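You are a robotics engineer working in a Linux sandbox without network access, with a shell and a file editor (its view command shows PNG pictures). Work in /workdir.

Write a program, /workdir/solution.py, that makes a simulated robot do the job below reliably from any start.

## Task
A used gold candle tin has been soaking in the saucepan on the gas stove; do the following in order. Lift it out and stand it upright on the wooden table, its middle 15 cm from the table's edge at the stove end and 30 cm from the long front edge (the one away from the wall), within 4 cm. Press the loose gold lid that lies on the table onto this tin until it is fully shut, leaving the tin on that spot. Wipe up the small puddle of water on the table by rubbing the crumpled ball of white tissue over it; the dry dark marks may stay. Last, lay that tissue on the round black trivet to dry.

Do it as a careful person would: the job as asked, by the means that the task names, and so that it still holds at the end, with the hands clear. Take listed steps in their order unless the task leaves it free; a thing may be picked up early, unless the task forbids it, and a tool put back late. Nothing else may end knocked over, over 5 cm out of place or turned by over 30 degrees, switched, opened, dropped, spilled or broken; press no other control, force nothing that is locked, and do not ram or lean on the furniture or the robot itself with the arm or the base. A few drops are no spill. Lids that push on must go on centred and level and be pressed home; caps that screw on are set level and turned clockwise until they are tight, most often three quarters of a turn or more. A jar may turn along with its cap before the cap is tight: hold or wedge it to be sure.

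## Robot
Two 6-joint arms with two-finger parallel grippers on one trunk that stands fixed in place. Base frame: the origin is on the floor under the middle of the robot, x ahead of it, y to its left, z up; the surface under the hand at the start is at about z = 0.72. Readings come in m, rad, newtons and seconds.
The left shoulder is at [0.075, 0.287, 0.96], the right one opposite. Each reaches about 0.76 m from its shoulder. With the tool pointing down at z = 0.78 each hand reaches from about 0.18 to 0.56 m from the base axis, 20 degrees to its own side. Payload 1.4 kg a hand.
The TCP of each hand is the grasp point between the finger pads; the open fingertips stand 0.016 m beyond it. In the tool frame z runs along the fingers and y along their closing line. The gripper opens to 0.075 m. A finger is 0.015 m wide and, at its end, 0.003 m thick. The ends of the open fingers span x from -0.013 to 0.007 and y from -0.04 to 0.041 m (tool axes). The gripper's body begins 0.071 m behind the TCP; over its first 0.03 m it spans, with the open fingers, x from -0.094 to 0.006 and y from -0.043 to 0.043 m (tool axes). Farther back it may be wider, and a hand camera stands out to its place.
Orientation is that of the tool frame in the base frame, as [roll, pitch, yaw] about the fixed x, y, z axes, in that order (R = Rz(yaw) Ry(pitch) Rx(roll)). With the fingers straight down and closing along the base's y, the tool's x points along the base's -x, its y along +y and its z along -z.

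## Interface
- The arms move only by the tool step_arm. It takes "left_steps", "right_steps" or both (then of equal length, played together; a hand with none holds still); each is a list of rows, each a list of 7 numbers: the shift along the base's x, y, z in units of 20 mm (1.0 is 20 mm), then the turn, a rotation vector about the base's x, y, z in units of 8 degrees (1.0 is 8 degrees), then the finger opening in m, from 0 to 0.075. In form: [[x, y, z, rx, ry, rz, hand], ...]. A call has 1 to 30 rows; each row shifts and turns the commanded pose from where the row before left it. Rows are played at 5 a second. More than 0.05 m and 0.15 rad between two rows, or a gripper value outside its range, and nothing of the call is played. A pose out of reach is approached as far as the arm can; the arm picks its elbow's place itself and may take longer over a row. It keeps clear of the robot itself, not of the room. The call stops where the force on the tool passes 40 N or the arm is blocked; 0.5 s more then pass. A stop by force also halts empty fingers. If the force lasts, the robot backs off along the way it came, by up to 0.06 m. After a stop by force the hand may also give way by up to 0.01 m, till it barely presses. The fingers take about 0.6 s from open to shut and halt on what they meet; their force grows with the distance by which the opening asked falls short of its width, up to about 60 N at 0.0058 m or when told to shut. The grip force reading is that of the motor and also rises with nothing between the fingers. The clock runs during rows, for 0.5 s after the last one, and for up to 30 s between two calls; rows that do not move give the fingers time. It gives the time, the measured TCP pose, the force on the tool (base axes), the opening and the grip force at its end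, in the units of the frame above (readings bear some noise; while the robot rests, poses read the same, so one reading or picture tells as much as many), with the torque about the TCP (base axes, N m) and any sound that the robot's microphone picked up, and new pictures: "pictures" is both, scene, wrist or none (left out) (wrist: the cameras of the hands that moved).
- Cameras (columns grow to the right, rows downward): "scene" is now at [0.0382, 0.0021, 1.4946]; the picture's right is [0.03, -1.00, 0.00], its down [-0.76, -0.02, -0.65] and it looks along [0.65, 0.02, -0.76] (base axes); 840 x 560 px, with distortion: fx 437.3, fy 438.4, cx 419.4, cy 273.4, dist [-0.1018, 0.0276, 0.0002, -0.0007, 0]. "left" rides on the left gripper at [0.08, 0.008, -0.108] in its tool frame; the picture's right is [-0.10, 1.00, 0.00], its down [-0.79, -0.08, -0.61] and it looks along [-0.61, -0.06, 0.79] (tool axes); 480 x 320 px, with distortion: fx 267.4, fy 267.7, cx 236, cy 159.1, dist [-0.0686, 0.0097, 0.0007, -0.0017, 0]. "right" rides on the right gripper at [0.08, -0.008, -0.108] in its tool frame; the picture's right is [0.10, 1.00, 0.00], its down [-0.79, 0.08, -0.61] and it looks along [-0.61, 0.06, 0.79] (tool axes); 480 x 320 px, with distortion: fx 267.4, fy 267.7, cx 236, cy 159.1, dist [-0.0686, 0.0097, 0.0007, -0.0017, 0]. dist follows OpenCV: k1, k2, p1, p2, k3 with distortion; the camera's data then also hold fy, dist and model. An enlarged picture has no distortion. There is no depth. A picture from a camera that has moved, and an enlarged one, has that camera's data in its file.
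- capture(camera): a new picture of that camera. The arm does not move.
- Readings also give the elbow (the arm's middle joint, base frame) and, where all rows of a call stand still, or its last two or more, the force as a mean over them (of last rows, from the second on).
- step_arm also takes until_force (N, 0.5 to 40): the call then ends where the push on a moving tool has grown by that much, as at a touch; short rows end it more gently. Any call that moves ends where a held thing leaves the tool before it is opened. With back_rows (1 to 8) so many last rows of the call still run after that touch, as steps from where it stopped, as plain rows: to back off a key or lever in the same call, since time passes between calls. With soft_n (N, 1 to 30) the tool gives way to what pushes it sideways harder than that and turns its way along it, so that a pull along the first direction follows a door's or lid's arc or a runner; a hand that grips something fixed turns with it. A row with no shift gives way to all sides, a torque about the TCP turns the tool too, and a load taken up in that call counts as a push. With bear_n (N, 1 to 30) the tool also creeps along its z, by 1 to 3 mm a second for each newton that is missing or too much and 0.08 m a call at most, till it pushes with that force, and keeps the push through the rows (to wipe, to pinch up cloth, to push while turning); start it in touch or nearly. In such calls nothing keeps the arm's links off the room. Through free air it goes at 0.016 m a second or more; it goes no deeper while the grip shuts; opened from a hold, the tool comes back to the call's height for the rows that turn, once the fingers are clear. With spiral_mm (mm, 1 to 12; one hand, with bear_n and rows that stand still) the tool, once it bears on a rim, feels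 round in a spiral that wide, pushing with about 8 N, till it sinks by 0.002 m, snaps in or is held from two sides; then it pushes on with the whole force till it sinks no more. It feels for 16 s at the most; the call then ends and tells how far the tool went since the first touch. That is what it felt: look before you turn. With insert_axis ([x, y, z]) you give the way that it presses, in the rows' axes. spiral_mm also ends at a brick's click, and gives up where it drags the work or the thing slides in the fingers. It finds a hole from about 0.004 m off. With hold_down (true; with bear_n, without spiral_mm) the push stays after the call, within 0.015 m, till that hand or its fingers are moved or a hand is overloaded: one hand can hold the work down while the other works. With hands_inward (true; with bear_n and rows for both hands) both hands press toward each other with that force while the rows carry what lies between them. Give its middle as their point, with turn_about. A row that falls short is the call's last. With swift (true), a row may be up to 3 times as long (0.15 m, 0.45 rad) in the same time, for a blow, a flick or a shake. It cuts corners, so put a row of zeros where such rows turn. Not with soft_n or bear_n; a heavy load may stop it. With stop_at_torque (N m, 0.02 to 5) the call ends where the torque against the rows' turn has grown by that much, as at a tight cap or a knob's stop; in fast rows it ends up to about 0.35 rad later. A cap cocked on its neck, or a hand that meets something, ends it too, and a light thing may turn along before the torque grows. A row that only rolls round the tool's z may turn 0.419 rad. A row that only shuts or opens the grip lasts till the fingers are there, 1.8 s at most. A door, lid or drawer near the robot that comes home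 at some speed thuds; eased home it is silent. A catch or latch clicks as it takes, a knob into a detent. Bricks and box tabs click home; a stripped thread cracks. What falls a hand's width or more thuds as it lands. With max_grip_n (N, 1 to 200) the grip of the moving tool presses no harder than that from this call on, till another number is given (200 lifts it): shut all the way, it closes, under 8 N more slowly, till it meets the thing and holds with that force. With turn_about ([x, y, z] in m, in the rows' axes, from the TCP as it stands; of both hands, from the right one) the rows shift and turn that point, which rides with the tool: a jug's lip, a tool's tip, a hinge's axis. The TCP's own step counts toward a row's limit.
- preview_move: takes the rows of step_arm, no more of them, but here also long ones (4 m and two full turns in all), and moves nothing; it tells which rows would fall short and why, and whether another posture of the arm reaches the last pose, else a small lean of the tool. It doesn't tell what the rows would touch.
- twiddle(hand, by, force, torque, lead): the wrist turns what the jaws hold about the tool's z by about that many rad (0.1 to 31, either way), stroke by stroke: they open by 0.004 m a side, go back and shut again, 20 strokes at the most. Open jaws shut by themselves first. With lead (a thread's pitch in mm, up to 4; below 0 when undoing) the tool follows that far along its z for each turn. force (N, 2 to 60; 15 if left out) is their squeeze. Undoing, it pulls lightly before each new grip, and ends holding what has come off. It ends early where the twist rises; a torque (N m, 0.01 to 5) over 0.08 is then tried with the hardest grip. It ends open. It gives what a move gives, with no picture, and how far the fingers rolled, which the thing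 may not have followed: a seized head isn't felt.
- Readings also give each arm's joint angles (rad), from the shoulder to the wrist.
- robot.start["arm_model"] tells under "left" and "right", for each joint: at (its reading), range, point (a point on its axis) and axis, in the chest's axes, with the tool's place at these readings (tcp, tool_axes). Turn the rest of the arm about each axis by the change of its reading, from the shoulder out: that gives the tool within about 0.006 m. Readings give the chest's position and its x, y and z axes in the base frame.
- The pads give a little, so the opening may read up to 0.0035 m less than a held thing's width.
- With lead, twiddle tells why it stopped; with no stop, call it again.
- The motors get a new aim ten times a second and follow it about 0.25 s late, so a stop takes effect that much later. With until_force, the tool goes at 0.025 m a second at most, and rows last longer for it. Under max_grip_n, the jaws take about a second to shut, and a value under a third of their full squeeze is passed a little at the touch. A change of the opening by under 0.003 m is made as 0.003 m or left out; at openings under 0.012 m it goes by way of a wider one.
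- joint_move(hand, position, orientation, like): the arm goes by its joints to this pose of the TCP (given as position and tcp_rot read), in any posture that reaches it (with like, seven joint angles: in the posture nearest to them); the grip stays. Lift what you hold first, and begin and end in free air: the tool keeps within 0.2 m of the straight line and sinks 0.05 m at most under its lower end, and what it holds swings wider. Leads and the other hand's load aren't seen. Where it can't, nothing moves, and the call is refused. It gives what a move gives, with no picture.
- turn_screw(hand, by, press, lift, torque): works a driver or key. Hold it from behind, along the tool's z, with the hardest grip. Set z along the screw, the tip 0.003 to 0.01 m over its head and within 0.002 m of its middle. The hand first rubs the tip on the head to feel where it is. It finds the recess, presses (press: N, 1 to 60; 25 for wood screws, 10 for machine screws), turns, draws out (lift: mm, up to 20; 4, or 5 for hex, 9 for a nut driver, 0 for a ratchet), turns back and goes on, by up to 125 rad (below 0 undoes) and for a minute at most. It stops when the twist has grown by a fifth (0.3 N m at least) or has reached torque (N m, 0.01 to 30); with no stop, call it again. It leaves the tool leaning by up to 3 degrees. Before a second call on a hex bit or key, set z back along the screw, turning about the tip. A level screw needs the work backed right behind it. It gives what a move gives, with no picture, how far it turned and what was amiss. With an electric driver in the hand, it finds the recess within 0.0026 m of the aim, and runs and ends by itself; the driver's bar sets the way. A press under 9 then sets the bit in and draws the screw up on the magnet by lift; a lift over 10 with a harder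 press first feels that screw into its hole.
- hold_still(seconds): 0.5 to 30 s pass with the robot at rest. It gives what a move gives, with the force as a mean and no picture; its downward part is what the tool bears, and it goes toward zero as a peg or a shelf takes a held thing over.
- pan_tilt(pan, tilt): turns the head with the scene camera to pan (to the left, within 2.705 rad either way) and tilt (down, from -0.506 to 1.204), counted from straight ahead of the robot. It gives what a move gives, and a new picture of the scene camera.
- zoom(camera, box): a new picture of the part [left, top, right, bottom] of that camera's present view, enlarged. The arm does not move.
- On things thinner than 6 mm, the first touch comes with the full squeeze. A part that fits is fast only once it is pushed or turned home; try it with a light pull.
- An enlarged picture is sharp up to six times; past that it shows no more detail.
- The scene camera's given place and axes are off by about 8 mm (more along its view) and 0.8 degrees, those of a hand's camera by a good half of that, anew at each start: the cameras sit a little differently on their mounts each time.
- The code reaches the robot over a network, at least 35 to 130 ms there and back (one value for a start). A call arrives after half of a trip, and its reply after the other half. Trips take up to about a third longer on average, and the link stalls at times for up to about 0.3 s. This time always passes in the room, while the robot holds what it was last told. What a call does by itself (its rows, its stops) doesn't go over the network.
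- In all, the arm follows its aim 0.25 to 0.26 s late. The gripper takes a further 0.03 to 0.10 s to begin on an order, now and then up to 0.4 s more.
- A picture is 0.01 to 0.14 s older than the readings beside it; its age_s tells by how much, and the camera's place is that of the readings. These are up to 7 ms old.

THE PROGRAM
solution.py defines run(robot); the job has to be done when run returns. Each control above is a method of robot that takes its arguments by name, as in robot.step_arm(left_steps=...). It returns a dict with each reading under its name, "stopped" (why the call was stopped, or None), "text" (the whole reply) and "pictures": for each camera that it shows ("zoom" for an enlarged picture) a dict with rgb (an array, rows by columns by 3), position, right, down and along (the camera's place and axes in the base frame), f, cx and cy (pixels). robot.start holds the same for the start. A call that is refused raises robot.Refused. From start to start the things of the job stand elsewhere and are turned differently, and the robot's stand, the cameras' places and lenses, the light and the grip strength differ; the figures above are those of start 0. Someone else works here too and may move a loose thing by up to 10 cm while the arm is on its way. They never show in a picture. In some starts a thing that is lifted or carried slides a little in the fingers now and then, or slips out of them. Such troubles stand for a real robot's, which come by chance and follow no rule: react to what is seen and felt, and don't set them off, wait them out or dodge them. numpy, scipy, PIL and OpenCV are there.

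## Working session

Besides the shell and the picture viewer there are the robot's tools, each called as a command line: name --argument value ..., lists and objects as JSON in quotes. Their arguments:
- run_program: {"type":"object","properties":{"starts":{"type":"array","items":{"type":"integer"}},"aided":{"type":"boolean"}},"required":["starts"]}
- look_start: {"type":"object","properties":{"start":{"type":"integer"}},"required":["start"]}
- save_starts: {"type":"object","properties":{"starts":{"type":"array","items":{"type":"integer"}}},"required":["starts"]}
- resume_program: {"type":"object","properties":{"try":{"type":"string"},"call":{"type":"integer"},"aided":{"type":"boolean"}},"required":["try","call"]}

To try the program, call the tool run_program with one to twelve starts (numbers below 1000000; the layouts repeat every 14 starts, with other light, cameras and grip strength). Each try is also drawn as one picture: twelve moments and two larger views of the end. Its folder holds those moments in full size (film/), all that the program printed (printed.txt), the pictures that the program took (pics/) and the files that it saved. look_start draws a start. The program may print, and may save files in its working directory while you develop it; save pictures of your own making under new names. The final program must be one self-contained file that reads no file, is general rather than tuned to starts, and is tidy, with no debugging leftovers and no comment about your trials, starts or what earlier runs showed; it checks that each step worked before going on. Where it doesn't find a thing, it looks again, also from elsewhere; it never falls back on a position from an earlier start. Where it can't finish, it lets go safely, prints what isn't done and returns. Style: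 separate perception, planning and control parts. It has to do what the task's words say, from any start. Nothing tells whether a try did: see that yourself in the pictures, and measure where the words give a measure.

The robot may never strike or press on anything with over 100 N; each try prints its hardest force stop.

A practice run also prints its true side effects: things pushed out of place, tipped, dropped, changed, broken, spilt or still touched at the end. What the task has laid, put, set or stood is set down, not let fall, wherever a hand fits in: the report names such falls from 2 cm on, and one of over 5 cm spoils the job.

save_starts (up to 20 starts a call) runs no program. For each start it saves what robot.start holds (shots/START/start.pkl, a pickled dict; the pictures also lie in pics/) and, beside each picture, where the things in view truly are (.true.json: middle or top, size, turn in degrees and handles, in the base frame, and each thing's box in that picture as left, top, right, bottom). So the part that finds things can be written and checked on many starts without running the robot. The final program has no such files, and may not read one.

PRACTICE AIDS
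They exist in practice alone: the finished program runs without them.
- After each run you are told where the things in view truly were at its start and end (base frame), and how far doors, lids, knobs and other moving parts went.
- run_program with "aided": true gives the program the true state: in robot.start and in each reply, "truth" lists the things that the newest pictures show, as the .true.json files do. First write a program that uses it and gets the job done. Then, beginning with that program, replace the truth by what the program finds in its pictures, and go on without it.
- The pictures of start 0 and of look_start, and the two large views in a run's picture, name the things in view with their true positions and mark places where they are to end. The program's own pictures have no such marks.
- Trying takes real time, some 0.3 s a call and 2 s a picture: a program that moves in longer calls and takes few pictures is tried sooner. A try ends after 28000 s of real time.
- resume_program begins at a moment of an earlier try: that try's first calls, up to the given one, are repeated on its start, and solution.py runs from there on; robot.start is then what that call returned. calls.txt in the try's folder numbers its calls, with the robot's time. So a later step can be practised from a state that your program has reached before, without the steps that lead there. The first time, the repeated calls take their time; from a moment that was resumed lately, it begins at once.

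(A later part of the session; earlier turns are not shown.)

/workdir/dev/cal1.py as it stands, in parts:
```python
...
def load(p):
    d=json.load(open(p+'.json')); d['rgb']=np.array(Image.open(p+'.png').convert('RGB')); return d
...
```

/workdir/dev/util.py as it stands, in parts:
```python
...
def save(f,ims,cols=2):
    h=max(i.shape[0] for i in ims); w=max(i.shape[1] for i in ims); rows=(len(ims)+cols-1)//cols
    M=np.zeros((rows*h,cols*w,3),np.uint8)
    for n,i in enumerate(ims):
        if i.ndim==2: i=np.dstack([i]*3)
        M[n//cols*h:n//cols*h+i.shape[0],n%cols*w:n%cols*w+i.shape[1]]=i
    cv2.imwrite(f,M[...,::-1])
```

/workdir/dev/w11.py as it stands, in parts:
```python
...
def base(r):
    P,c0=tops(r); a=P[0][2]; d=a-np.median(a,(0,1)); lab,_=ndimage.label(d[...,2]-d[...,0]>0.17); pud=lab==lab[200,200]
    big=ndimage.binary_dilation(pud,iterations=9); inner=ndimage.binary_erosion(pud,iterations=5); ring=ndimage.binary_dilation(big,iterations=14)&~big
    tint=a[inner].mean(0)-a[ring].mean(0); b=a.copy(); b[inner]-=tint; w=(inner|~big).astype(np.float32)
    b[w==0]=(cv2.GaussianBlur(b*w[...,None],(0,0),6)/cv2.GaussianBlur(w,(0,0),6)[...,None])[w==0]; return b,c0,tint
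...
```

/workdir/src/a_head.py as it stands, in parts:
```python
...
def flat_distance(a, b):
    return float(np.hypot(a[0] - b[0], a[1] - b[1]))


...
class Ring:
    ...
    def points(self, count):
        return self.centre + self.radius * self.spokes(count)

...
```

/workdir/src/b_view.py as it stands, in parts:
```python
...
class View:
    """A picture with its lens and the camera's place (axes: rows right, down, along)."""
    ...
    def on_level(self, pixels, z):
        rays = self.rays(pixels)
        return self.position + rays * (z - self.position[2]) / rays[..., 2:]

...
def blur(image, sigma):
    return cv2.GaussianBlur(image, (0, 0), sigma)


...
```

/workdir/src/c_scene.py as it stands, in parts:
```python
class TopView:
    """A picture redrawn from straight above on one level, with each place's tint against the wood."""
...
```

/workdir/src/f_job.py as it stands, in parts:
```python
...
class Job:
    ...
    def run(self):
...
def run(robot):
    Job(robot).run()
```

View /workdir/dev/a.png

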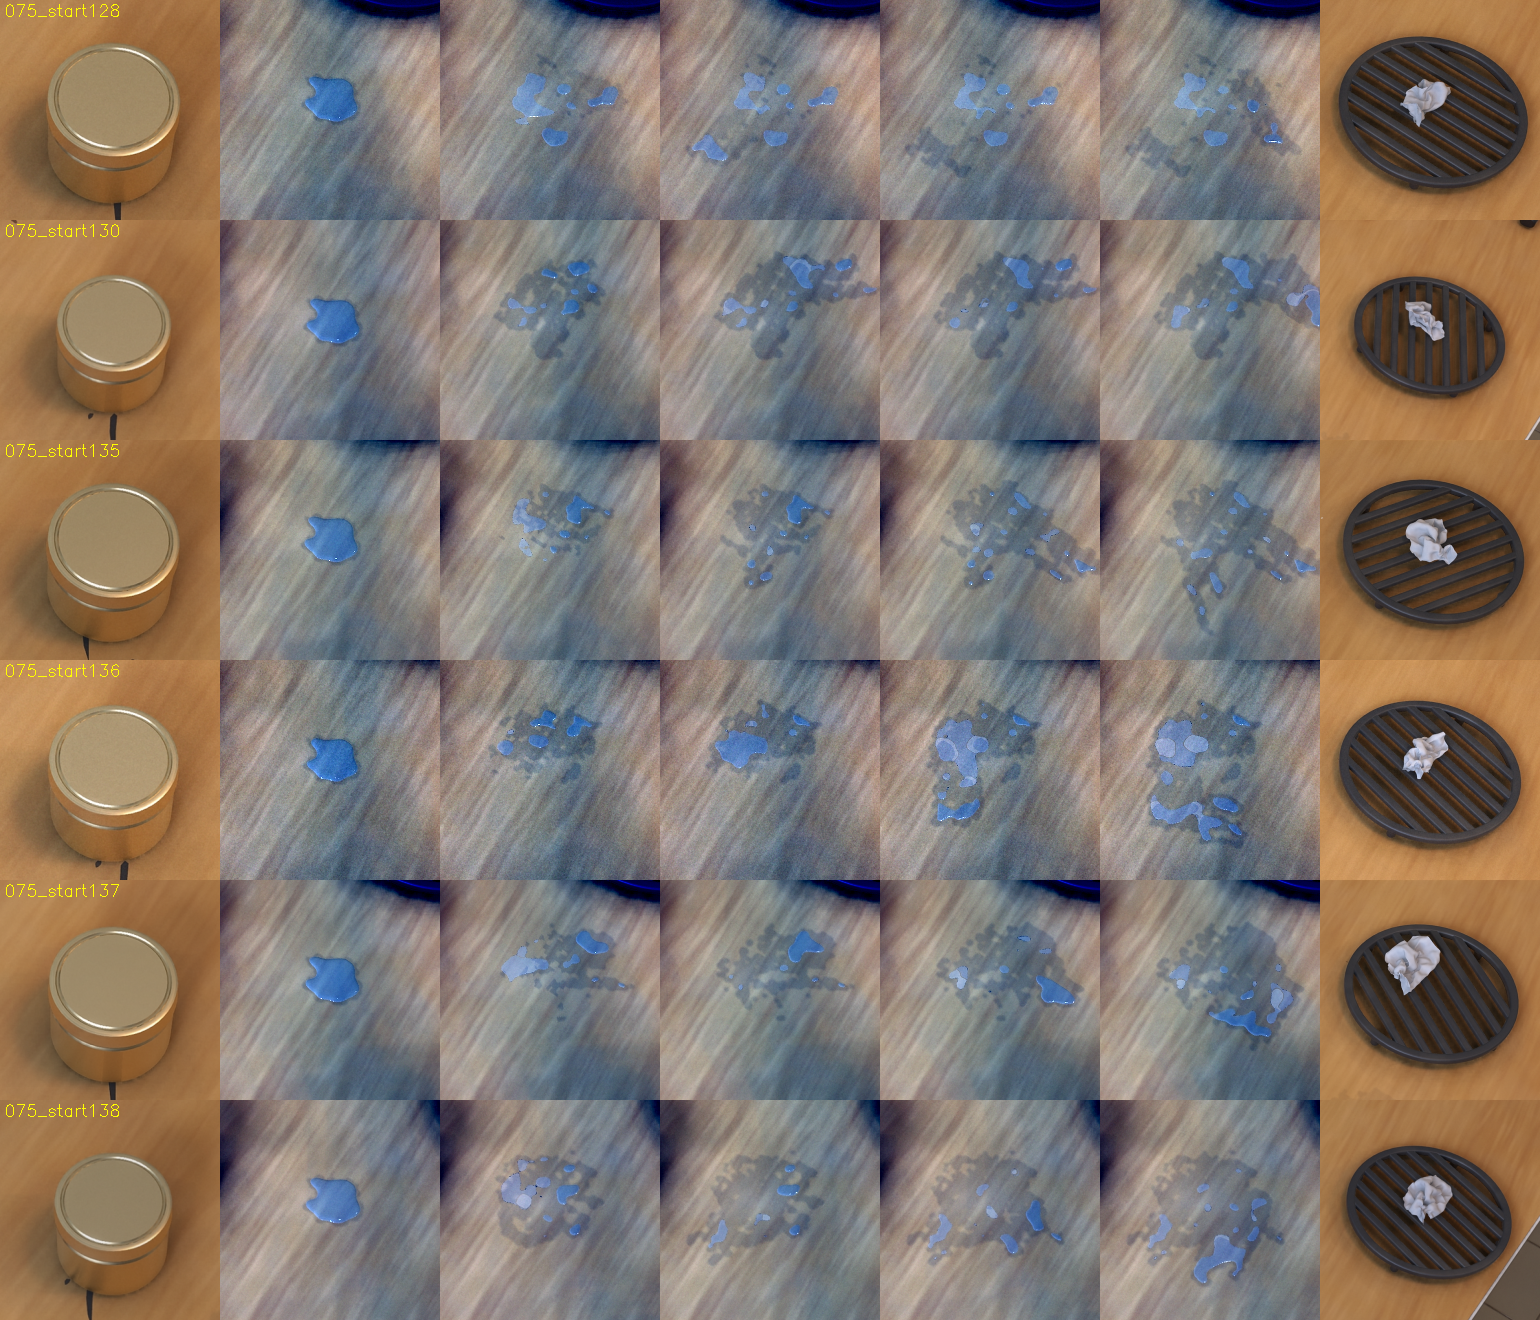

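```bash
cd /workdir/dev; ls -ltr w*.py n*.py m?.py k?.py | awk '{print $5,$8,$9}' | tr '\n' ';'; echo; for f in w1[0-6].py; do echo "== $f"; head -c 900 $f; done | cut -c1-200
```

```text
763 22:04 wbase.py;635 23:53 wet.py;3025 23:25 k1.py;1335 00:00 k2.py;1165 00:26 k3.py;481 02:34 k4.py;1336 03:29 k5.py;789 03:47 k6.py;1655 04:27 k7.py;720 05:16 w1.py;1013 05:16 w2.py;866 05:17 w3.py;1403 05:17 w4.py;986 05:18 w5.py;488 05:19 w6.py;299 05:19 w7.py;1088 05:19 w8.py;507 05:20 w9.py;1080 05:20 w8b.py;1449 05:20 k8.py;1339 06:25 w10.py;2392 06:26 w11.py;1906 06:27 k9.py;1002 06:40 w12.py;663 06:40 w13.py;994 06:41 m0.py;479 06:41 m1.py;443 07:27 m2.py;1058 07:39 w14.py;972 07:39 m3.py;1166 07:58 w15.py;761 08:56 w16.py;2143 10:02 n1.py;838 11:06 n2.py;596 11:07 n3.py;1016 11:08 n4.py;1042 11:47 n5.py;607 11:49 n6.py;
== w10.py
from sv import *
N=200; ims=[]; C=8
def t(m):
    l=np.log(cv2.GaussianBlur(m.astype(np.float32),(0,0),0.6)+1); return l-np.median(np.r_[l[:30].reshape(-1,3),l[:,:30].reshape(-1,3)],0)
for r in sys.argv[1:]:
    row=[]; side=[]; L=load(r)
    for n,l in enumerate(L):
        if l[0]!='zoom': continue
        p=l[2]['pictures']['zoom']; v=View(p)
        if l[1]['camera']=='left':
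            im=np.asarray(p['rgb'])[150:240,60:450][::-1,::-1].astype(np.float32); im=cv2.resize(im,(N,120)); side.append(np.clip((im-np.median(im,(0,1)))*2+128,0,255).astype(np.uint8)); continue
        if l[1]['camera']!='scene': continue
        c=v.on_level(v.size/2,.72)
        if flat_distance(c,[0.42,-0.228])>0.04: continue
        T=TopView(v,c,0.065,0.13/N/2); px=v.project(T.points).astype(np.float32)
        m=cv2.remap(np.asarray(p['rgb']).copy(),px[...,0],px[...,1],cv2.INTER_LINEAR,borderMode=cv2.BOR== w11.py
from sv import *
N=400
def tops(r,c0=None):
    out=[]; t=0
    for n,l in enumerate(load(r)):
        t=l[2].get('time',t)
        if l[0]!='zoom' or l[1]['camera']!='scene': continue
        p=l[2]['pictures']['zoom']; v=View(p); c=v.on_level(v.size/2,.72)
        if flat_distance(c,[0.42,-0.228])>0.04: continue
        if c0 is None: c0=c
        T=TopView(v,c0,0.1,0.2/N); px=v.project(T.points).astype(np.float32)
        m=cv2.remap(np.asarray(p['rgb']).copy(),px[...,0],px[...,1],cv2.INTER_LINEAR,borderMode=cv2.BORDER_REPLICATE)[::-1,::-1]
        out.append((n,t,np.log(cv2.GaussianBlur(m.astype(np.float32),(0,0),1.2)+1)))
    return out,c0
def base(r):
    P,c0=tops(r); a=P[0][2]; d=a-np.median(a,(0,1)); lab,_=ndimage.label(d[...,2]-d[...,0]>0.17); pud=lab==lab[200,200]
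    big=ndimage.binary_dilation(pud,iterations=9); inner=ndimage.binary_erosion(pud,iterations=5); ring=ndimage.bi== w12.py
from sv import *
ims=[]
for r in sys.argv[1:]:
    row=[]; L=load(r)
    for n,l in enumerate(L):
        if l[0]!='zoom': continue
        p=l[2]['pictures']['zoom']; v=View(p)
        if l[1]['camera']=='left':
            im=np.asarray(p['rgb'])[130:320,60:400][::-1,::-1].astype(np.float32); im=cv2.resize(im,(320,200)); im=np.clip((im-128)*1.4+120,0,255).astype(np.uint8).copy(); cv2.putText(im,r[:3]+'_'+r[9
        if l[1]['camera']!='scene': continue
        c=v.on_level(v.size/2,.72)
        if flat_distance(c,[0.42,-0.228])>0.04: continue
        T=TopView(v,c,0.05,0.1/400); px=v.project(T.points).astype(np.float32)
        m=cv2.remap(np.asarray(p['rgb']).copy(),px[...,0],px[...,1],cv2.INTER_LINEAR,borderMode=cv2.BORDER_REPLICATE)[::-1,::-1]
        top=cv2.resize(np.clip((m-np.median(m,(0,1)))*3+128,0,255).astype== w13.py
from sv import *
ims=[]
for r,ns in (('061_start32',(35,67)),('061_start18',(54,)),('060_start32',(49,121)),('060_start18',(57,))):
    L=load(r)
    for n in ns:
        im=np.asarray(L[n][2]['pictures']['zoom']['rgb'])[160:240,95:355][::-1,::-1].astype(np.float32); im=cv2.resize(im,(520,320),interpolation=cv2.INTER_CUBIC); im=np.clip((im-160)*2.2+140,0,255).a
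for r,n in (('061_start32',65),('061_start18',52),('060_start32',47)):
    im=np.asarray(load(r)[n][2]['pictures']['zoom']['rgb']); ims.append(cv2.resize(im,(480,320)))
save('b.png',ims,3)
== w14.py
from sv import *
ims=[]
for r in sys.argv[1:]:
    L=load(r); tops=[]; row=[]
    for n,l in enumerate(L):
        if l[0]!='zoom': continue
        p=l[2]['pictures']['zoom']; v=View(p)
        if l[1]['camera']=='left':
            im=np.asarray(p['rgb'])[165:255,130:430][::-1,::-1].astype(np.float32); im=cv2.resize(im,(390,230),interpolation=cv2.INTER_CUBIC); im=np.clip((im-140)*1.7+125,0,255).astype(np.uint8).copy(
        if l[1]['camera']!='scene': continue
        c=v.on_level(v.size/2,.72)
        if flat_distance(c,[0.42,-0.228])>0.04: continue
        T=TopView(v,c+[0.015,0,0],0.06,0.12/460); px=v.project(T.points).astype(np.float32)
        m=cv2.remap(np.asarray(p['rgb']).copy(),px[...,0],px[...,1],cv2.INTER_LINEAR,borderMode=cv2.BORDER_REPLICATE)[::-1,::-1]
        tops.append(== w15.py
from sv import *
import json,os
ims=[]
for r in sys.argv[1:]:
    out=[]
    for f in sorted(glob.glob(f'../runs/{r}/pics/*_zoom.png')):
        p=json.load(open(f[:-3]+'json'))
        if p['position'][2]<1.3: continue
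        rgb=cv2.imread(f)[...,::-1]; p['rgb']=rgb; v=View(p); c=v.on_level(v.size/2,.73)
        if c[1]>-0.05 or c[0]<0.45: continue
        h,w=rgb.shape[:2]; crop=rgb[h//2-170:h//2+170,w//2-170:w//2+170]; b=cv2.GaussianBlur(crop.astype(np.float32),(0,0),1.5)
        m=ndimage.binary_opening((b[...,2]>0.8*b[...,0])&(b.min(-1)>95),iterations=5); lab,k=ndimage.label(m)
        if not k: continue
        m=lab==np.bincount(lab[lab>0]).argmax()
        if m.sum()<6000 or np.linalg.norm(np.array(ndimage.center_of_mass(m))-170)>45: continue
        out.append((np.percentile(b[...,1][m],[50,90,98]),crop))
    if len(out)<2: print(r,'-'); continue
    q=out[-1][0]/out[0][0]; pr== w16.py
from sv import *
import json,os
ims=[]; N=310
for r in sys.argv[1:]:
    P=[]
    for f in sorted(glob.glob(f'../runs/{r}/pics/*_zoom.png')):
        p=json.load(open(f[:-3]+'json'))
        if p['position'][2]>1.3: p['rgb']=cv2.imread(f)[...,::-1]; v=View(p); p['c']=v.on_level(v.size/2,.72); P.append(p)
    films=[p for p in P if p['f']<2350 and flat_distance(p['c'],[0.425,-0.228])<0.075]
    def crop(p,s):
        h,w=p['rgb'].shape[:2]; return cv2.resize(p['rgb'][h//2-s:h//2+s,w//2-s:w//2+s],(N,N),interpolation=cv2.INTER_AREA).copy()
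    if not ims:
        im=crop(films[0],230); cv2.putText(im,'before',(4,16),0,0.55,(0,0,0),1); ims.append(im)
    im=crop(films[-1],230); cv2.putText(im,r,(4,16),0,0.55,(0,0,0),1); ims.append(im)
save('a.png',ims,4)
```

```bash
cd /workdir/dev; cat n1.py; for f in n2.py n3.py n4.py; do echo "== $f"; tail -n 32 $f; done | cut -c1-200; grep -il -e wring -e squeez *.py
```

```text
exec(open('/workdir/dev/j1.py').read())
import json,types
def _pic(run,name):
    p=json.load(open(f'/workdir/runs/{run}/pics/{name}.json')); p['rgb']=cv2.imread(f'/workdir/runs/{run}/pics/{name}.png')[...,::-1].copy(); return p
def rebuild(robot,now,start,run,scene,drape):
    global _b,_job
    _b=robot; _b.start=_pk.load(open(f'/workdir/shots/{start}/start.pkl','rb'))
    job=_job=Job(_b); hand,lo=job.right,job.lookout
    pic=_pic(run,scene); lo.link=types.SimpleNamespace(call=lambda *a,**k:{'pictures':{'scene':pic}}); job.puddle=lo.puddle(); lo.link=job.link; job.trivet=lo.scene.trivet
    v=View(_pic(run,drape)); axes=(np.linalg.inv(hand.camera_axes)@v.axes).T; place=v.position-axes@hand.camera_place
    W=job.puddle.centre; yaw=hand.kinematics.bearing(W)
    hand.offset=place-(W-TISSUE_LEAD*heading(yaw)-tool_axes(yaw,job.RUBBING_TILT)@TIP)
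    if now:
        job.link.readings=now
        for h in (job.left,hand): h.aim=h.pose()
    hand.opening=0.0
    return job
def run(robot):
    now=robot.start
    job=rebuild(_Log(robot),now,111,'065_start111','186_scene','214_right'); hand,lo,W=job.right,job.lookout,job.puddle.centre
    tin=Ring(np.array([0.45,-0.09,0.775]),UP,0.0355); yaw=hand.kinematics.bearing(W); job.rubbed=[spiral(W,0.004,0.018,3)]
    def film(tag):
        hand.cross_over(W+0.2*heading(yaw-1.1),tool_axes(yaw,job.RUBBING_TILT)); f=lo.film(W,tin); print(_b.n,round(job.link.readings['time']),tag,'film',round(f.area*1e4,1),'gap',hand.gap()); return f
    for d in ([-0.08,0,0],[-0.02,0.02,0.03],[0.03,-0.02,-0.03],[-0.03,0.02,0.01]): p,a=hand.pose(); hand.go(p+np.array(d),a,0.08)
    f=film('begin')
    for k in range(7):
        drops=f.away_from(job.stroked[-2:],0.02)
        if drops.area<0.00003: break
        s=wettest(drops); job.stroked.append(s)
        if k==0: keep,job.rubbed=job.rubbed,[]
        rub=job.drape(s,yaw,tin)
        if k==0: job.rubbed=keep
        if k<4: rub(spiral(s,0.004,0.010,3),0.006)
        else: job.link.call('hold_still',seconds=3); rub(stroke(s,yaw,job.rubbed,lo.scene.table,[tin,job.trivet]),job.STROKE_SPEED)
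        f=film('circles' if k<4 else 'stroke')
== n2.py
def run(robot):
    link=Link(robot); out=[]; r=np.radians
    for side,sg in (('right',1),('left',-1)):
        A=Arm(link,side); B=Arm(link,'left' if side=='right' else 'right')
        if side=='right': arms=A,B
    R_,L_=arms
    L_.go(np.array([0.26,0.48,0.99]),tool_axes(0.35,0.17),0.2,False)
    R_.go(np.array([0.40,-0.25,0.90]),tool_axes(0.1,0.3),0.2,False)
    first=True
    for tilt,yaw,y,z in product((12,28,40),(-20,10,35),(-0.33,-0.2,-0.08),(0.735,0.77,0.81,0.845,0.91)):
        p=np.array([0.45,y,z]); ax=tool_axes(r(yaw),r(tilt))
        rows=[np.r_[(p-R_.aim[0])/0.02,rotvec(ax@R_.aim[1].T)/r(8),0.075].tolist()]+[[-0.4,0,0,0,0,0,0.075]]*29
        o=robot.preview_move(right_steps=rows); out.append((tilt,yaw,y,z,o['text']))
        if first: print(o['text'][:900]); first=False
    _pk.dump(out,open('map.pkl','wb'))
== n3.py
import sys,re,pickle; sys.path.insert(0,'/workdir')
from solution import *
M=pickle.load(open('../runs/069_start0/map.pkl','rb')); B=Obstacles.BODY; rows={}
for tilt,yaw,y,z,t in M:
    m=re.search(r'\(row (\d+): ([^;]*); short by ([\d.]+)',t)
    if not m: s='  none        '
    else:
        n=int(m[1]); x=0.45-0.008*(n-1); ax=tool_axes(np.radians(yaw),np.radians(tilt)); P=np.array([x,y,z])+B@ax.T; k=P[:,0].argmin()
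        s=f"{x:.3f}{'b' if 'body' in m[2] else 'J'} {P[k,0]:.3f}/{P[k,2]:.2f}"
    rows.setdefault((tilt,yaw,y),[]).append(s)
for k,v in rows.items(): print(k,' | '.join(v))
== n4.py
def run(robot):
    global off_plate
    b=_Log(robot); job=Job(b); h=job.right; job.left.clear(); h.clear(); ax=tool_axes(0.16,np.radians(12))
    def say(t): print(b.n,t,h.pose()[0],'aim',h.aim[0])
    h.fingers(0.0,max_grip_n=15)
    h.travel(np.array([0.36,-0.19,0.755]),ax); say('down')
    h.trace([np.array([0.26,-0.2,0.755])],ax,0.03); say('bent stroke')
    h.cross_over(np.array([0.5,-0.35,0.75]),ax); say('away')
    h.travel(np.array([0.36,-0.19,0.755]),ax); say('down')
    keep=off_plate; off_plate=lambda p,a:p
    try: h.trace([np.array([0.24,-0.2,0.755])],ax,0.03)
    except Setback as e: print(e)
    say('unbent stroke'); off_plate=keep
    h.cross_over(np.array([0.5,-0.35,0.75]),ax); say('away')
    h.travel(np.array([0.36,-0.19,0.755]),ax); say('down')
    ax=tool_axes(0.5,np.radians(28)); h.travel(np.array([0.28,-0.16,0.79]),ax); say('standoff'); h.go(np.array([0.325,-0.135,0.76]),ax,0.06); say('hover')
    h.go(np.array([0.28,-0.16,0.79]),ax); say('standoff'); h.clear(); say('parked')
j5.py
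k7.py
m3.py
```

```bash
cd /workdir/dev; for f in j1.py j5.py k7.py m0.py m1.py m2.py m3.py k8.py k9.py; do echo "== $f"; cat $f; done | cut -c1-260; cat devwrap.py | cut -c1-200; cat sv.py
```

```text
== j1.py
def note(*a):
    print(_b.n,'t=%.0f'%_job.link.readings['time'],*a,file=open('notes.txt','a'))
    if a[0] in('end',): print(_b.n,*a)
STOP_AFTER_LID=False
def tissue_truth(hand,aim):
    if _b.truth.get('crumpled tissue'):
        hand.look(); t=_b.truth['crumpled tissue']; F=turn(UP*hand.kinematics.bearing(aim)); note('    tissue-tcp',((t['centre']-hand.pose()[0])@F*1e3).round(),'-aim',((t['centre']-aim)@F*1e3).round(),'open',t['lies_open'],'z',hand.pose()[0][2],hand.gap())
def probe(hand,held,rim,F,tag):
    l=held.in_base(*hand.pose()); est=(l.centre-l.normal*LID_HEIGHT-rim.centre)@(align(UP,rim.normal)@F)*1e3
    if 'used tin' in _b.truth:
        if tag=='hover': hand.look(np.r_[rim.points(12),l.points(12)],0.15)
        a,t=_b.truth['tin lid'],_b.truth['used tin']
        note('   ',tag,'est',est.round(1),'true',((np.array(a['centre'])-t['centre']-UP*0.033)@F*1e3).round(1),'tilt',a['tilt'],t['tilt'],'tin',t['centre'][:2],'lean',np.degrees(angle_between(l.normal,rim.normal)).round(1),'sup',round(held.support,2))
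    else: note('   ',tag,'est',est.round(1))
_s=Hand.sight
def _sight(self,kind,ring,doubt,lean,least,view=None):
    f=_s(self,kind,ring,doubt,lean,0,view)
    if view is None or f.support<least: note('  sight',kind.name,f.centre,np.degrees(f.normal[:2]).round(1),'sup',round(f.support,2),'moved',((f.centre-ring.centre)*1e3).round(1),'tool',(f.in_tool(*self.pose()).centre*1e3).round(1))
    if f.support<least: raise Setback(f"the {kind.name} is not where the {self.side} hand expects it")
    return f
Hand.sight=_sight
_c=Arm.calibrate_camera
def _cal(self):
    o=self.camera_place; r=_c(self); note('calib',self.side,r,((self.camera_place-o)*1e3).round(1)); return r
Arm.calibrate_camera=_cal
def run(robot):
    global _b,_job
    _b=_Log(robot); _job=Job(_b); _job.run(); note('end',len(_job.rubbed),_job.link.sounds)
== j5.py
exec(open('/workdir/dev/j1.py').read())
import os
def run(robot):
    global _b,_job
    _b=_Log(robot); job=_job=Job(_b); start=int(os.getcwd().split('start')[-1])
    hand=job.right; job.left.clear(); hand.clear(); lo=job.lookout; lo.survey(*lo.HEAD_POSES[0]); r=np.radians
    tissue=lo.tissue(lo.scene.table.spot); water=job.puddle=lo.puddle(); trivet,across=lo.trivet(); eye=job.left; W=water.centre
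    hand.offset=at_height(np.array(_b.truth['crumpled tissue']['centre'])-tissue.centre,-0.006)
    tin=Ring(np.array([0.6,0.1,0.77]),UP,0.03)
    ey=eye.kinematics.bearing(W); yaw=hand.kinematics.bearing(W); H=heading(yaw); S=heading(yaw+np.pi/2)
    eye.travel(W-0.2*heading(ey)+0.04*UP,tool_axes(ey,r(52))); eye.go(W-0.2*heading(ey)+0.028*UP,tool_axes(ey,r(52)))
    def peek(tag):
        eye.look(Ring(W+0.01*UP,UP,0.05).points(8),0.2); note('peek',tag)
    peek('start')
    job.pinch_tissue(tin,tissue)
    def film(tag):
        hand.cross_over(W + 0.16 * heading(yaw - 1.2), tool_axes(yaw,r(12))); f=lo.film(W,tin); note('film',tag,round(f.area*1e4,1)); peek(tag); return f
    axes=tool_axes(yaw,r(12))
    if start==32:
        note('gap',hand.fingers(0.0,max_grip_n=2),hand.read('grip_force'))
        job.rub(W,0.017,7,tin,trivet); peek('rubbed'); note('gap',hand.gap(),hand.read('grip_force')); f=film('rub0')
        if f.area>0:
            job.rub(wettest(f),0.015,3,tin,trivet); peek('rubbed'); f=film('rub1')
        P=W+hand.offset-0.03*H+0.03*S+0.11*UP
        hand.go(P,axes); eye.look(Ring(W+0.03*UP,UP,0.08).points(8),0.2); note('peek','hang'); note('gap',hand.fingers(0.0,max_grip_n=200),hand.read('grip_force'))
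        job.link.call('hold_still',seconds=8); peek('squeezed'); film('squeezed')
    else:
        job.rub(W,0.017,7,tin,trivet); peek('rubbed')
        hand.fingers(0.02); peek('opened')
        for k in range(3):
            job.link.call('hold_still',seconds=10); peek(f'still{k}'); hand.look()
        note('gap',hand.fingers(0.0,max_grip_n=2),hand.fingers(0.0),hand.read('grip_force')); peek('shut')
        film('after')
== k7.py
exec(open('/workdir/dev/rs.py').read())
def run(robot):
    job=resume(robot,[('049_start18',58)],[0.0204,-0.0153,-0.0021]); hand,lo,W,r=job.right,job.lookout,job.puddle.centre,np.radians
    tin=Ring(np.array([0.6,0.1,0.77]),UP,0.03); yaw=hand.kinematics.bearing(W); H=heading(yaw); S=heading(yaw+np.pi/2); ax=tool_axes(yaw,r(35)); T=ax@TIP
    def truth(): hand.look(); return np.array(_b.truth['crumpled tissue']['centre'])
    def film(tag):
        hand.cross_over(W+0.2*heading(yaw-1.1),tool_axes(yaw,r(12))); lo.enlarge(hand.pose()[0]-hand.offset-0.03*UP,0.06); f=lo.film(W,tin); note('film',tag,round(f.area*1e4,1)); return f
    G=at_height(truth(),0.72+hand.offset[2])-T
    hand.fingers(0.065); hand.go(G+0.02*UP,ax,0.06); hand.go(G+0.004*UP,ax,0.04); hand.touch_down(0.02); G[2]=hand.pose()[0][2]; hand.fingers(0.014)
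    D=G-0.09*S-0.06*H; hand.trace([D],ax,0.06); hand.look()
    note('gap',hand.fingers(0.0,max_grip_n=200),hand.read('grip_force')); job.link.call('hold_still',seconds=4); hand.look(); hand.lift(0.03); job.link.call('hold_still',seconds=10); hand.look(); note('gap',hand.gap(),hand.read('grip_force'))
    film('squeezed')
    ax=tool_axes(yaw,r(5)); T=ax@[0,0,0.016]; D=W+hand.offset-0.07*H+0.02*S-T
    hand.travel(D+0.008*UP,ax); hand.fingers(0.04); hand.lift(0.04); hand.fingers(0.0); c=truth(); D=at_height(c-T,D[2])
    hand.go(D+0.02*UP,ax,0.05); hand.move(D-0.004*UP,ax,0.03,free=False); hand.play([hand.bearing_aim(hand.joints(),-22*UP)]*25); note('press',hand.pose()[0]-D,hand.read('ft_force')); hand.look()
    hand.relax(); hand.trace([D-0.06*S-0.008*UP],ax,0.04); hand.relax(); hand.lift(0.04); film('pressed')
== m0.py
exec(open('/workdir/dev/rs.py').read())
def setup(robot):
    global job,hand,eye,lo,W,r,tin,yaw,H,S,axes
    job=resume(robot,[('060_start18',75)],[0.0204,-0.0153,-0.0021]); hand,eye,lo,W,r=job.right,job.left,job.lookout,job.puddle.centre,np.radians
    tin=Ring(np.array([0.6,0.1,0.77]),UP,0.03); yaw=hand.kinematics.bearing(W); H=heading(yaw); S=heading(yaw+np.pi/2); axes=tool_axes(yaw,r(12)); job.rubbed=[W[None]]
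def film(tag):
    hand.cross_over(W+0.2*heading(yaw-1.1),axes); lo.enlarge(hand.pose()[0]-hand.offset-0.04*UP,0.06); f=lo.film(W,tin)
    eye.look(Ring(W+0.01*UP,UP,0.05).points(8),0.2); note('film',tag,round(f.area*1e4,1)); return f
def peek(tag):
    eye.look(Ring(W+0.01*UP,UP,0.05).points(8),0.2); t=_b.truth['crumpled tissue']; note('peek',tag,((np.array(t['own_corners'])-W-hand.offset*[1,1,0])*1e3).round().tolist(),((np.array(t['centre'])-W-hand.offset*[1,1,0])*1e3).round()); return t
def near(f,P): return f.points[np.linalg.norm(f.points-P,axis=1)<0.016].mean(0)
== m1.py
exec(open('/workdir/dev/m0.py').read())
def run(robot):
    setup(robot); C=near(lo.film(W,tin),W+[0.018,-0.018,0]); note('drop',(C-W)*1e3); M=at_height(C+hand.offset,0.72)
    hand.travel(M+0.1*UP,axes); t=peek('hang'); c=np.array(t['own_corners']); low=c[c[:,2].argmin()]
    P=hand.pose()[0]+M-low-0.008*UP
    hand.go(P+0.02*UP,axes,0.04); hand.go(P,axes,0.02,within=0.003); peek('down')
    for k in range(6): job.link.call('hold_still',seconds=25); peek(k)
    film('end')
== m2.py
exec(open('/workdir/dev/m0.py').read())
def run(robot):
    setup(robot); f=lo.film(W,tin)
    for k,C in enumerate((near(f,W+[0.018,-0.018,0]),near(f,W+[0.02,0.018,0]))):
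        rub=job.drape(C,yaw,tin); peek('down'); hand.fingers(0.02)
        for _ in range(2): job.link.call('hold_still',seconds=20)
        peek('loose'); hand.look()
        note('gap',hand.fingers(0.0,max_grip_n=2),hand.settled_gap(),hand.read('grip_force')); film(k)
== m3.py
exec(open('/workdir/dev/m0.py').read())
def run(robot):
    setup(robot); f=lo.film(W,tin); C=near(f,W+[0.018,-0.018,0])
    D=W+hand.offset-0.035*H; ax=tool_axes(yaw,r(8)); T=ax@[0,0,0.016]
    hand.travel(D-T+0.07*UP,ax); hand.go(D-T+0.004*UP,ax,0.04); hand.fingers(0.07,max_grip_n=200); hand.lift(0.04); c=np.array(peek('laid')['centre'])
    G=at_height(c,0.72+hand.offset[2])-T
    hand.go(G+0.03*UP,ax,0.05); hand.go(G+0.001*UP,ax,0.04,within=0.002)
    note('gap',hand.fingers(0.0,max_grip_n=200),hand.settled_gap(),hand.read('grip_force')); peek('squeezed')
    hand.lift(0.025); job.link.call('hold_still',seconds=15); note('gap',hand.gap(),hand.read('grip_force')); peek('held'); hand.look(); film('wrung')
    P=C+hand.offset-T; hand.travel(P+0.03*UP,ax); hand.go(P+0.001*UP,ax,0.03); hand.fingers(0.015); job.link.call('hold_still',seconds=20); peek('dab')
    note('gap',hand.fingers(0.0,max_grip_n=3),hand.settled_gap(),hand.read('grip_force')); film('dab')
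== k8.py
exec(open('/workdir/dev/j1.py').read())
import os
def run(robot):
    global _b,_job
    _b=_Log(robot); job=_job=Job(_b); start=int(os.getcwd().split('start')[-1]); r=np.radians
    hand,eye=job.right,job.left; eye.clear(); hand.clear(); lo=job.lookout; lo.survey(*lo.HEAD_POSES[0])
    tissue=lo.tissue(lo.scene.table.spot); job.trivet,_=lo.trivet(); job.puddle=lo.puddle(); W=job.puddle.centre
    hand.offset=at_height(np.array(_b.truth['crumpled tissue']['centre'])-tissue.centre,-0.006)
    tin=Ring(np.array([0.6,0.1,0.77]),UP,0.03)
    ey=eye.kinematics.bearing(W); yaw=hand.kinematics.bearing(W); axes=tool_axes(yaw,r(12))
    eye.travel(W-0.2*heading(ey)+0.04*UP,tool_axes(ey,r(52))); eye.go(W-0.2*heading(ey)+0.028*UP,tool_axes(ey,r(52)))
    job.pinch_tissue(tin,tissue)
    def film(tag):
        hand.cross_over(W+0.2*heading(yaw-1.1),axes); lo.enlarge(hand.pose()[0]-hand.offset-0.04*UP,0.06); f=lo.film(W,tin)
        eye.look(Ring(W+0.01*UP,UP,0.05).points(8),0.2); note('film',tag,round(f.area*1e4,1)); return f
    def hold(s):
        for _ in range(s//30): job.link.call('hold_still',seconds=30)
    f=film('dry')
    for k in range(7):
        if f.area<0.1e-4: break
        C=W if k==0 else wettest(f); rub=job.drape(C,yaw,tin)
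        if start==18:
            rub(spiral(C,0.004,0.005,6) if k==0 else spiral(C,0.012,0.002,3),0.004); hold(30)
        else:
            job.rubbed.append(C[None]); hold(60)
        f=film(k)
== k9.py
exec(open('/workdir/dev/j1.py').read())
import os
def run(robot):
    global _b,_job
    _b=_Log(robot); job=_job=Job(_b); start=int(os.getcwd().split('start')[-1]); r=np.radians
    hand,eye=job.right,job.left; eye.clear(); hand.clear(); lo=job.lookout; lo.survey(*lo.HEAD_POSES[0])
    tissue=lo.tissue(lo.scene.table.spot); job.trivet,_=lo.trivet(); job.puddle=lo.puddle(); W=job.puddle.centre
    hand.offset=at_height(np.array(_b.truth['crumpled tissue']['centre'])-tissue.centre,-0.006)
    tin=Ring(np.array([0.6,0.1,0.77]),UP,0.03)
    ey=eye.kinematics.bearing(W); yaw=hand.kinematics.bearing(W); axes=tool_axes(yaw,r(12))
    eye.travel(W-0.2*heading(ey)+0.04*UP,tool_axes(ey,r(52))); eye.go(W-0.2*heading(ey)+0.028*UP,tool_axes(ey,r(52)))
    job.pinch_tissue(tin,tissue)
    def film(tag):
        hand.cross_over(W+0.2*heading(yaw-1.1),axes); lo.enlarge(hand.pose()[0]-hand.offset-0.04*UP,0.06); f=lo.film(W,tin)
        eye.look(Ring(W+0.01*UP,UP,0.05).points(8),0.2); note('film',tag,round(f.area*1e4,1)); return f
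    def hold(s):
        for _ in range(s//30): job.link.call('hold_still',seconds=30)
    def peek(tag):
        eye.look(Ring(W+0.01*UP,UP,0.05).points(8),0.2); t=_b.truth['crumpled tissue']; note('peek',tag,((np.array(t['own_corners'])-W-hand.offset*[1,1,0])*1e3).round().tolist(),((np.array(t['centre'])-W-hand.offset*[1,1,0])*1e3).round()); return t
    f=film('dry'); M=at_height(W+hand.offset,0.72)
    hand.travel(M+0.1*UP,axes); t=peek('hang'); c=np.array(t['own_corners']); low=c[c[:,2].argmin()]; low[:2]=(low[:2]+np.array(t['centre'])[:2])/2
    P=hand.pose()[0]+M-low-(0.006 if start==18 else 0.016)*UP
    hand.go(P+0.025*UP,axes,0.04); hand.go(P,axes,0.02,within=0.003); peek('down')
    for k in range(6):
        if start==18: job.link.call('hold_still',seconds=15)
        else: hand.trace(spiral(P,0.004,0.004,2),axes,0.004)
        peek(k)
    film('end')

# ---- development only ----
import pickle as _pk
class _Log:
    def __init__(s,robot):
        s.r=robot; s.start=robot.start; s.Refused=robot.Refused; s.n=0; s.truth={}; s._t(robot.start)
        _pk.dump(('start',{},robot.start),open('log.pkl','wb'))
    def _t(s,o):
        for t in o.get('truth',[]) or []:
            if t['name']=='tin lid' and abs(t['size'][0]-0.071)>1e-4: continue
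            s.truth[t['name']]=t
    def __getattr__(s,name):
        f=getattr(s.r,name)
        def g(**kw):
            out=f(**kw); s.n+=1; s._t(out)
            with open('log.pkl','ab') as h: _pk.dump((name,kw,dict(out,pictures={c:dict(q,rgb=cv2.imencode('.jpg',np.asarray(q['rgb']),[1,96,cv2.IMWRITE_JPEG_SAMPLING_FACTOR,cv2.IMWRITE_JPEG_SAMPLING_
            if out.get('stopped'): print(s.n,'STOPPED',out['stopped'])
            for l in out.get('text','').split('\n'):
                if 'sound' in l or 'hear' in l or 'micro' in l: print(s.n,l)
            return out
        return g
np.set_printoptions(linewidth=200,suppress=True,precision=4)
import sys; sys.path.insert(0,'/workdir/dev')
from util import load,save,draw
import glob
src=''.join(open(f).read()+'\n' for f in sorted(glob.glob('/workdir/src/[abc]*.py')))
exec(src)
np.set_printoptions(linewidth=200,suppress=True,precision=4)
def truths(L):
    T={}
    for l in L:
        for t in l[2].get('truth',[]) or []:
            if t['name']=='tin lid' and abs(t['size'][0]-0.071)>1e-4: continue
            T[t['name']]=t
    return T
def surveys():
    for s in range(1,13):
        L=load(f'010_start{s}'); yield s,L,truths(L)
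```

```bash
cd /workdir/dev; cat > w17.py <<'EOF'
import sys,glob,json,pickle
sys.path.insert(0,'/workdir/dev')
from cal1 import *
from types import SimpleNamespace
from multiprocessing import Pool
def one(run):
    P=[]
    for f in sorted(glob.glob(f'{run}/pics/*_zoom.json')):
        p=json.load(open(f))
        if p['position'][2]>1.3 and p['f']<2350:
            p=load(f[:-5]); v=View(p); c=v.on_level(v.size/2,.72)
            if flat_distance(c,[0.425,-0.228])<0.075: P.append((v,c))
    if len(P)<3: return None
    out=[]; c=P[0][1]; base=None
    for v,_ in P:
        top=TopView(v,c,0.12,0.0005); t=top.tint
        if base is None:
            wet=ndimage.binary_opening((t[...,1]>0.18)&(t[...,1]<0.5)&(t[...,2]>-0.6),iterations=2)
            lab,_=ndimage.label(wet); near=np.linalg.norm(top.points-c,axis=-1)<0.03
            pud=lab==np.bincount(lab[near&wet]).argmax(); big=ndimage.binary_dilation(pud,iterations=10)
            ok=ndimage.binary_erosion((top.wood&(t[...,1]<0.15))|big,iterations=6); base=t.copy()
            w=(~big&ok).astype(np.float32); base[big]=(blur(t*w[...,None],25)/blur(w,25)[...,None])[big]
            c0=top.points[pud].mean(0); r=np.linalg.norm(top.points-c0,axis=-1)
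        d=t-base; d-=np.median(d[ok&(r>0.09)],0)
        wet=ndimage.binary_opening((d[...,1]>0.15)&ok,iterations=2)
        damp=ndimage.binary_opening((blur(d[...,2],1.5)<-0.04)&ok&~wet,iterations=2)
        lab,n=ndimage.label(wet); big1=np.bincount(lab[wet]).max() if n else 0
        out.append([wet.sum()*25e-4,(wet&(r<0.04)).sum()*25e-4,big1*25e-4,damp.sum()*25e-4])
    return run[14:],np.array(out)
runs=[r for k in ('059','065','071','074','075') for r in sorted(glob.glob(f'/workdir/runs/{k}_start*'))]
with Pool(2) as Pl: res=[r for r in Pl.map(one,runs) if r]
f=lambda a:' '.join(f'{x:3.0f}' for x in a)
for n,a in res: print(n[4:],len(a),'| wet',f(a[-4:,0]),'| r<4',f(a[-4:,1]),'| big',f(a[-4:,2]),'| damp',f(a[-4:,3]))
A=np.array([np.r_[a[:1],a[-4:]] for n,a in res if len(a)>=5]); print(A.mean(0).T.round(1))
EOF
python3 w17.py 2>/dev/null
```

```text
start104 5 | wet  14   7  11  11 | r<4  10   3   3   2 | big   8   4   8   3 | damp  13   8  23  23
start105 5 | wet  11  10  12  15 | r<4   7   8   9  12 | big   6   4   4  10 | damp  27  32  41  42
start106 5 | wet   8  11  13  12 | r<4   7  10  10  10 | big   2   8   7   7 | damp  28  29  29  33
start107 5 | wet  17   8   6   8 | r<4  11   2   1   1 | big   8   4   2   2 | damp  10  10  29  39
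start108 5 | wet  11   8  13  15 | r<4   9   4   6   5 | big   6   2   4   5 | damp  17  29  34  39
start109 5 | wet   9  10  12  15 | r<4   4   7   9  10 | big   5   7   8   8 | damp  38  39  46  54
start111 5 | wet  19  28  24  17 | r<4   8   8   9   3 | big  16  14   7   6 | damp   5  15  37  42
start112 5 | wet   7   7   9  10 | r<4   4   3   4   6 | big   2   3   5   6 | damp  31  38  38  46
start114 5 | wet  15   5   7   8 | r<4  15   5   3   3 | big   9   5   3   3 | damp  15  26  36  43
start115 5 | wet  11   6  11  13 | r<4   8   3   6   7 | big   5   3   5   5 | damp  23  32  38  52
start116 5 | wet  10   6   9  12 | r<4   8   4   5   5 | big   6   2   3   4 | damp  14  23  34  40
start117 5 | wet  11   9  10  11 | r<4  10   7   6   6 | big   6   2   3   4 | damp  26  37  44  52
start118 5 | wet  16   9   9   9 | r<4  10   4   3   4 | big   9   3   2   2 | damp  15  24  34  40
start124 5 | wet  19   6   7  10 | r<4  16   6   2   1 | big  10   5   3   5 | damp  15  24  36  42
start125 5 | wet  10  19  21  23 | r<4   9  13  12  12 | big   9  15  12  12 | damp  28  28  37  45
start127 6 | wet  12   6   8  12 | r<4   9   4   4   4 | big   8   3   3   4 | damp  28  38  43  50
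start129 5 | wet  14  10  13  18 | r<4  10   6   7   7 | big   7   4   5   5 | damp  25  38  47  56
start131 5 | wet  11  11  13  16 | r<4  11  10   9   8 | big   4   5   6   6 | damp  16  22  36  44
start132 5 | wet  11   5  10  11 | r<4  10   3   4   4 | big   7   1   4   4 | damp  16  31  39  41
start133 5 | wet  17  11  15  14 | r<4  16  10   8   7 | big  12   7   8   7 | damp   5  14  24  33
start134 5 | wet  20   9   9  10 | r<4  15   6   5   5 | big  14   4   4   4 | damp   4   7  22  26
start128 5 | wet  15  15  12  11 | r<4  13   9   9   9 | big   8   5   5   5 | damp   6   5  10  23
start130 5 | wet   7  10   7  14 | r<4   3   3   2   3 | big   2   5   4   7 | damp  30  43  47  54
start135 5 | wet  10   5   7   7 | r<4   8   4   4   3 | big   5   3   1   1 | damp  13  28  49  56
start136 5 | wet   7  11  21  25 | r<4   5   9  12  10 | big   2  10  16  13 | damp  22  26  33  40
start137 5 | wet  11   5   8  12 | r<4   7   2   2   5 | big   6   5   5   5 | damp  19  31  41  54
start138 5 | wet  11   5   8  13 | r<4  10   3   4   3 | big   6   2   3   8 | damp  29  45  46  59
[[13.5 12.3  9.4 11.3 13. ]
 [13.5  9.3  5.8  5.8  5.7]
 [13.5  6.9  4.9  5.2  5.6]
 [ 1.2 19.2 26.7 36.  43.2]]
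```

```bash
cd /workdir/dev; sed -e 's/out.append(\[wet.sum.*/L=blur(d[...,2]*wet,3)\/(blur(wet.astype(np.float32),3)+1e-6); deep=wet\&(L<-0.01); out.append([deep.sum()*25e-4,(deep\&(r<0.04)).sum()*25e-4,(wet\&pud).sum()*25e-4,(deep\&(r<0.06)).sum()*25e-4])/' -e "s/| wet/| deep/; s/| big/| footprint/; s/| damp/| deep r<6/" w17.py > w18.py; python3 w18.py 2>/dev/null | tail -12
cat > w19.py <<'EOF'
import sys,glob,json
sys.path.insert(0,'/workdir/dev')
from cal1 import *
rows=[]
for run in sys.argv[1:]:
    P=[]
    for f in sorted(glob.glob(f'/workdir/runs/{run}/pics/*_zoom.json')):
        p=json.load(open(f))
        if p['position'][2]>1.3 and p['f']<2350:
            p=load(f[:-5]); v=View(p); c=v.on_level(v.size/2,.72)
            if flat_distance(c,[0.425,-0.228])<0.075: P.append(p['rgb'][130:490,230:650].astype(np.float32))
    rows.append(np.hstack([np.clip((m-np.median(m,(0,1)))*2+np.median(m,(0,1)),0,255) for m in P[-4:]]))
Image.fromarray(np.vstack(rows).astype(np.uint8)).save('a.png')
EOF
python3 w19.py 075_start136 075_start138 075_start137
```

```text
start133 5 | deep   2   1   3   1 | r<4   2   1   1   1 | footprint   5   1   1   1 | deep r<6   2   1   2   1
start134 5 | deep   3   1   2   1 | r<4   1   0   1   1 | footprint   4   1   1   0 | deep r<6   3   1   2   1
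start128 5 | deep   2   2   1   2 | r<4   0   0   0   1 | footprint   5   4   4   4 | deep r<6   2   1   1   1
start130 5 | deep   4   3   2   6 | r<4   2   0   1   1 | footprint   1   1   1   1 | deep r<6   3   1   1   1
start135 5 | deep   4   3   2   1 | r<4   2   2   0   0 | footprint   2   1   2   1 | deep r<6   4   3   1   0
start136 5 | deep   6  10   7   4 | r<4   4   8   2   2 | footprint   1   2   2   2 | deep r<6   6  10   6   4
start137 5 | deep   3   4   5   5 | r<4   0   2   0   2 | footprint   2   0   0   0 | deep r<6   3   4   4   4
start138 5 | deep   5   3   3   3 | r<4   5   2   3   1 | footprint   3   2   1   1 | deep r<6   5   2   3   3
[[11.2  4.2  3.6  3.5  2.9]
 [11.2  2.4  2.2  1.4  1.5]
 [13.4  3.2  1.9  1.7  1.6]
 [11.2  3.9  3.3  2.7  2.3]]
```

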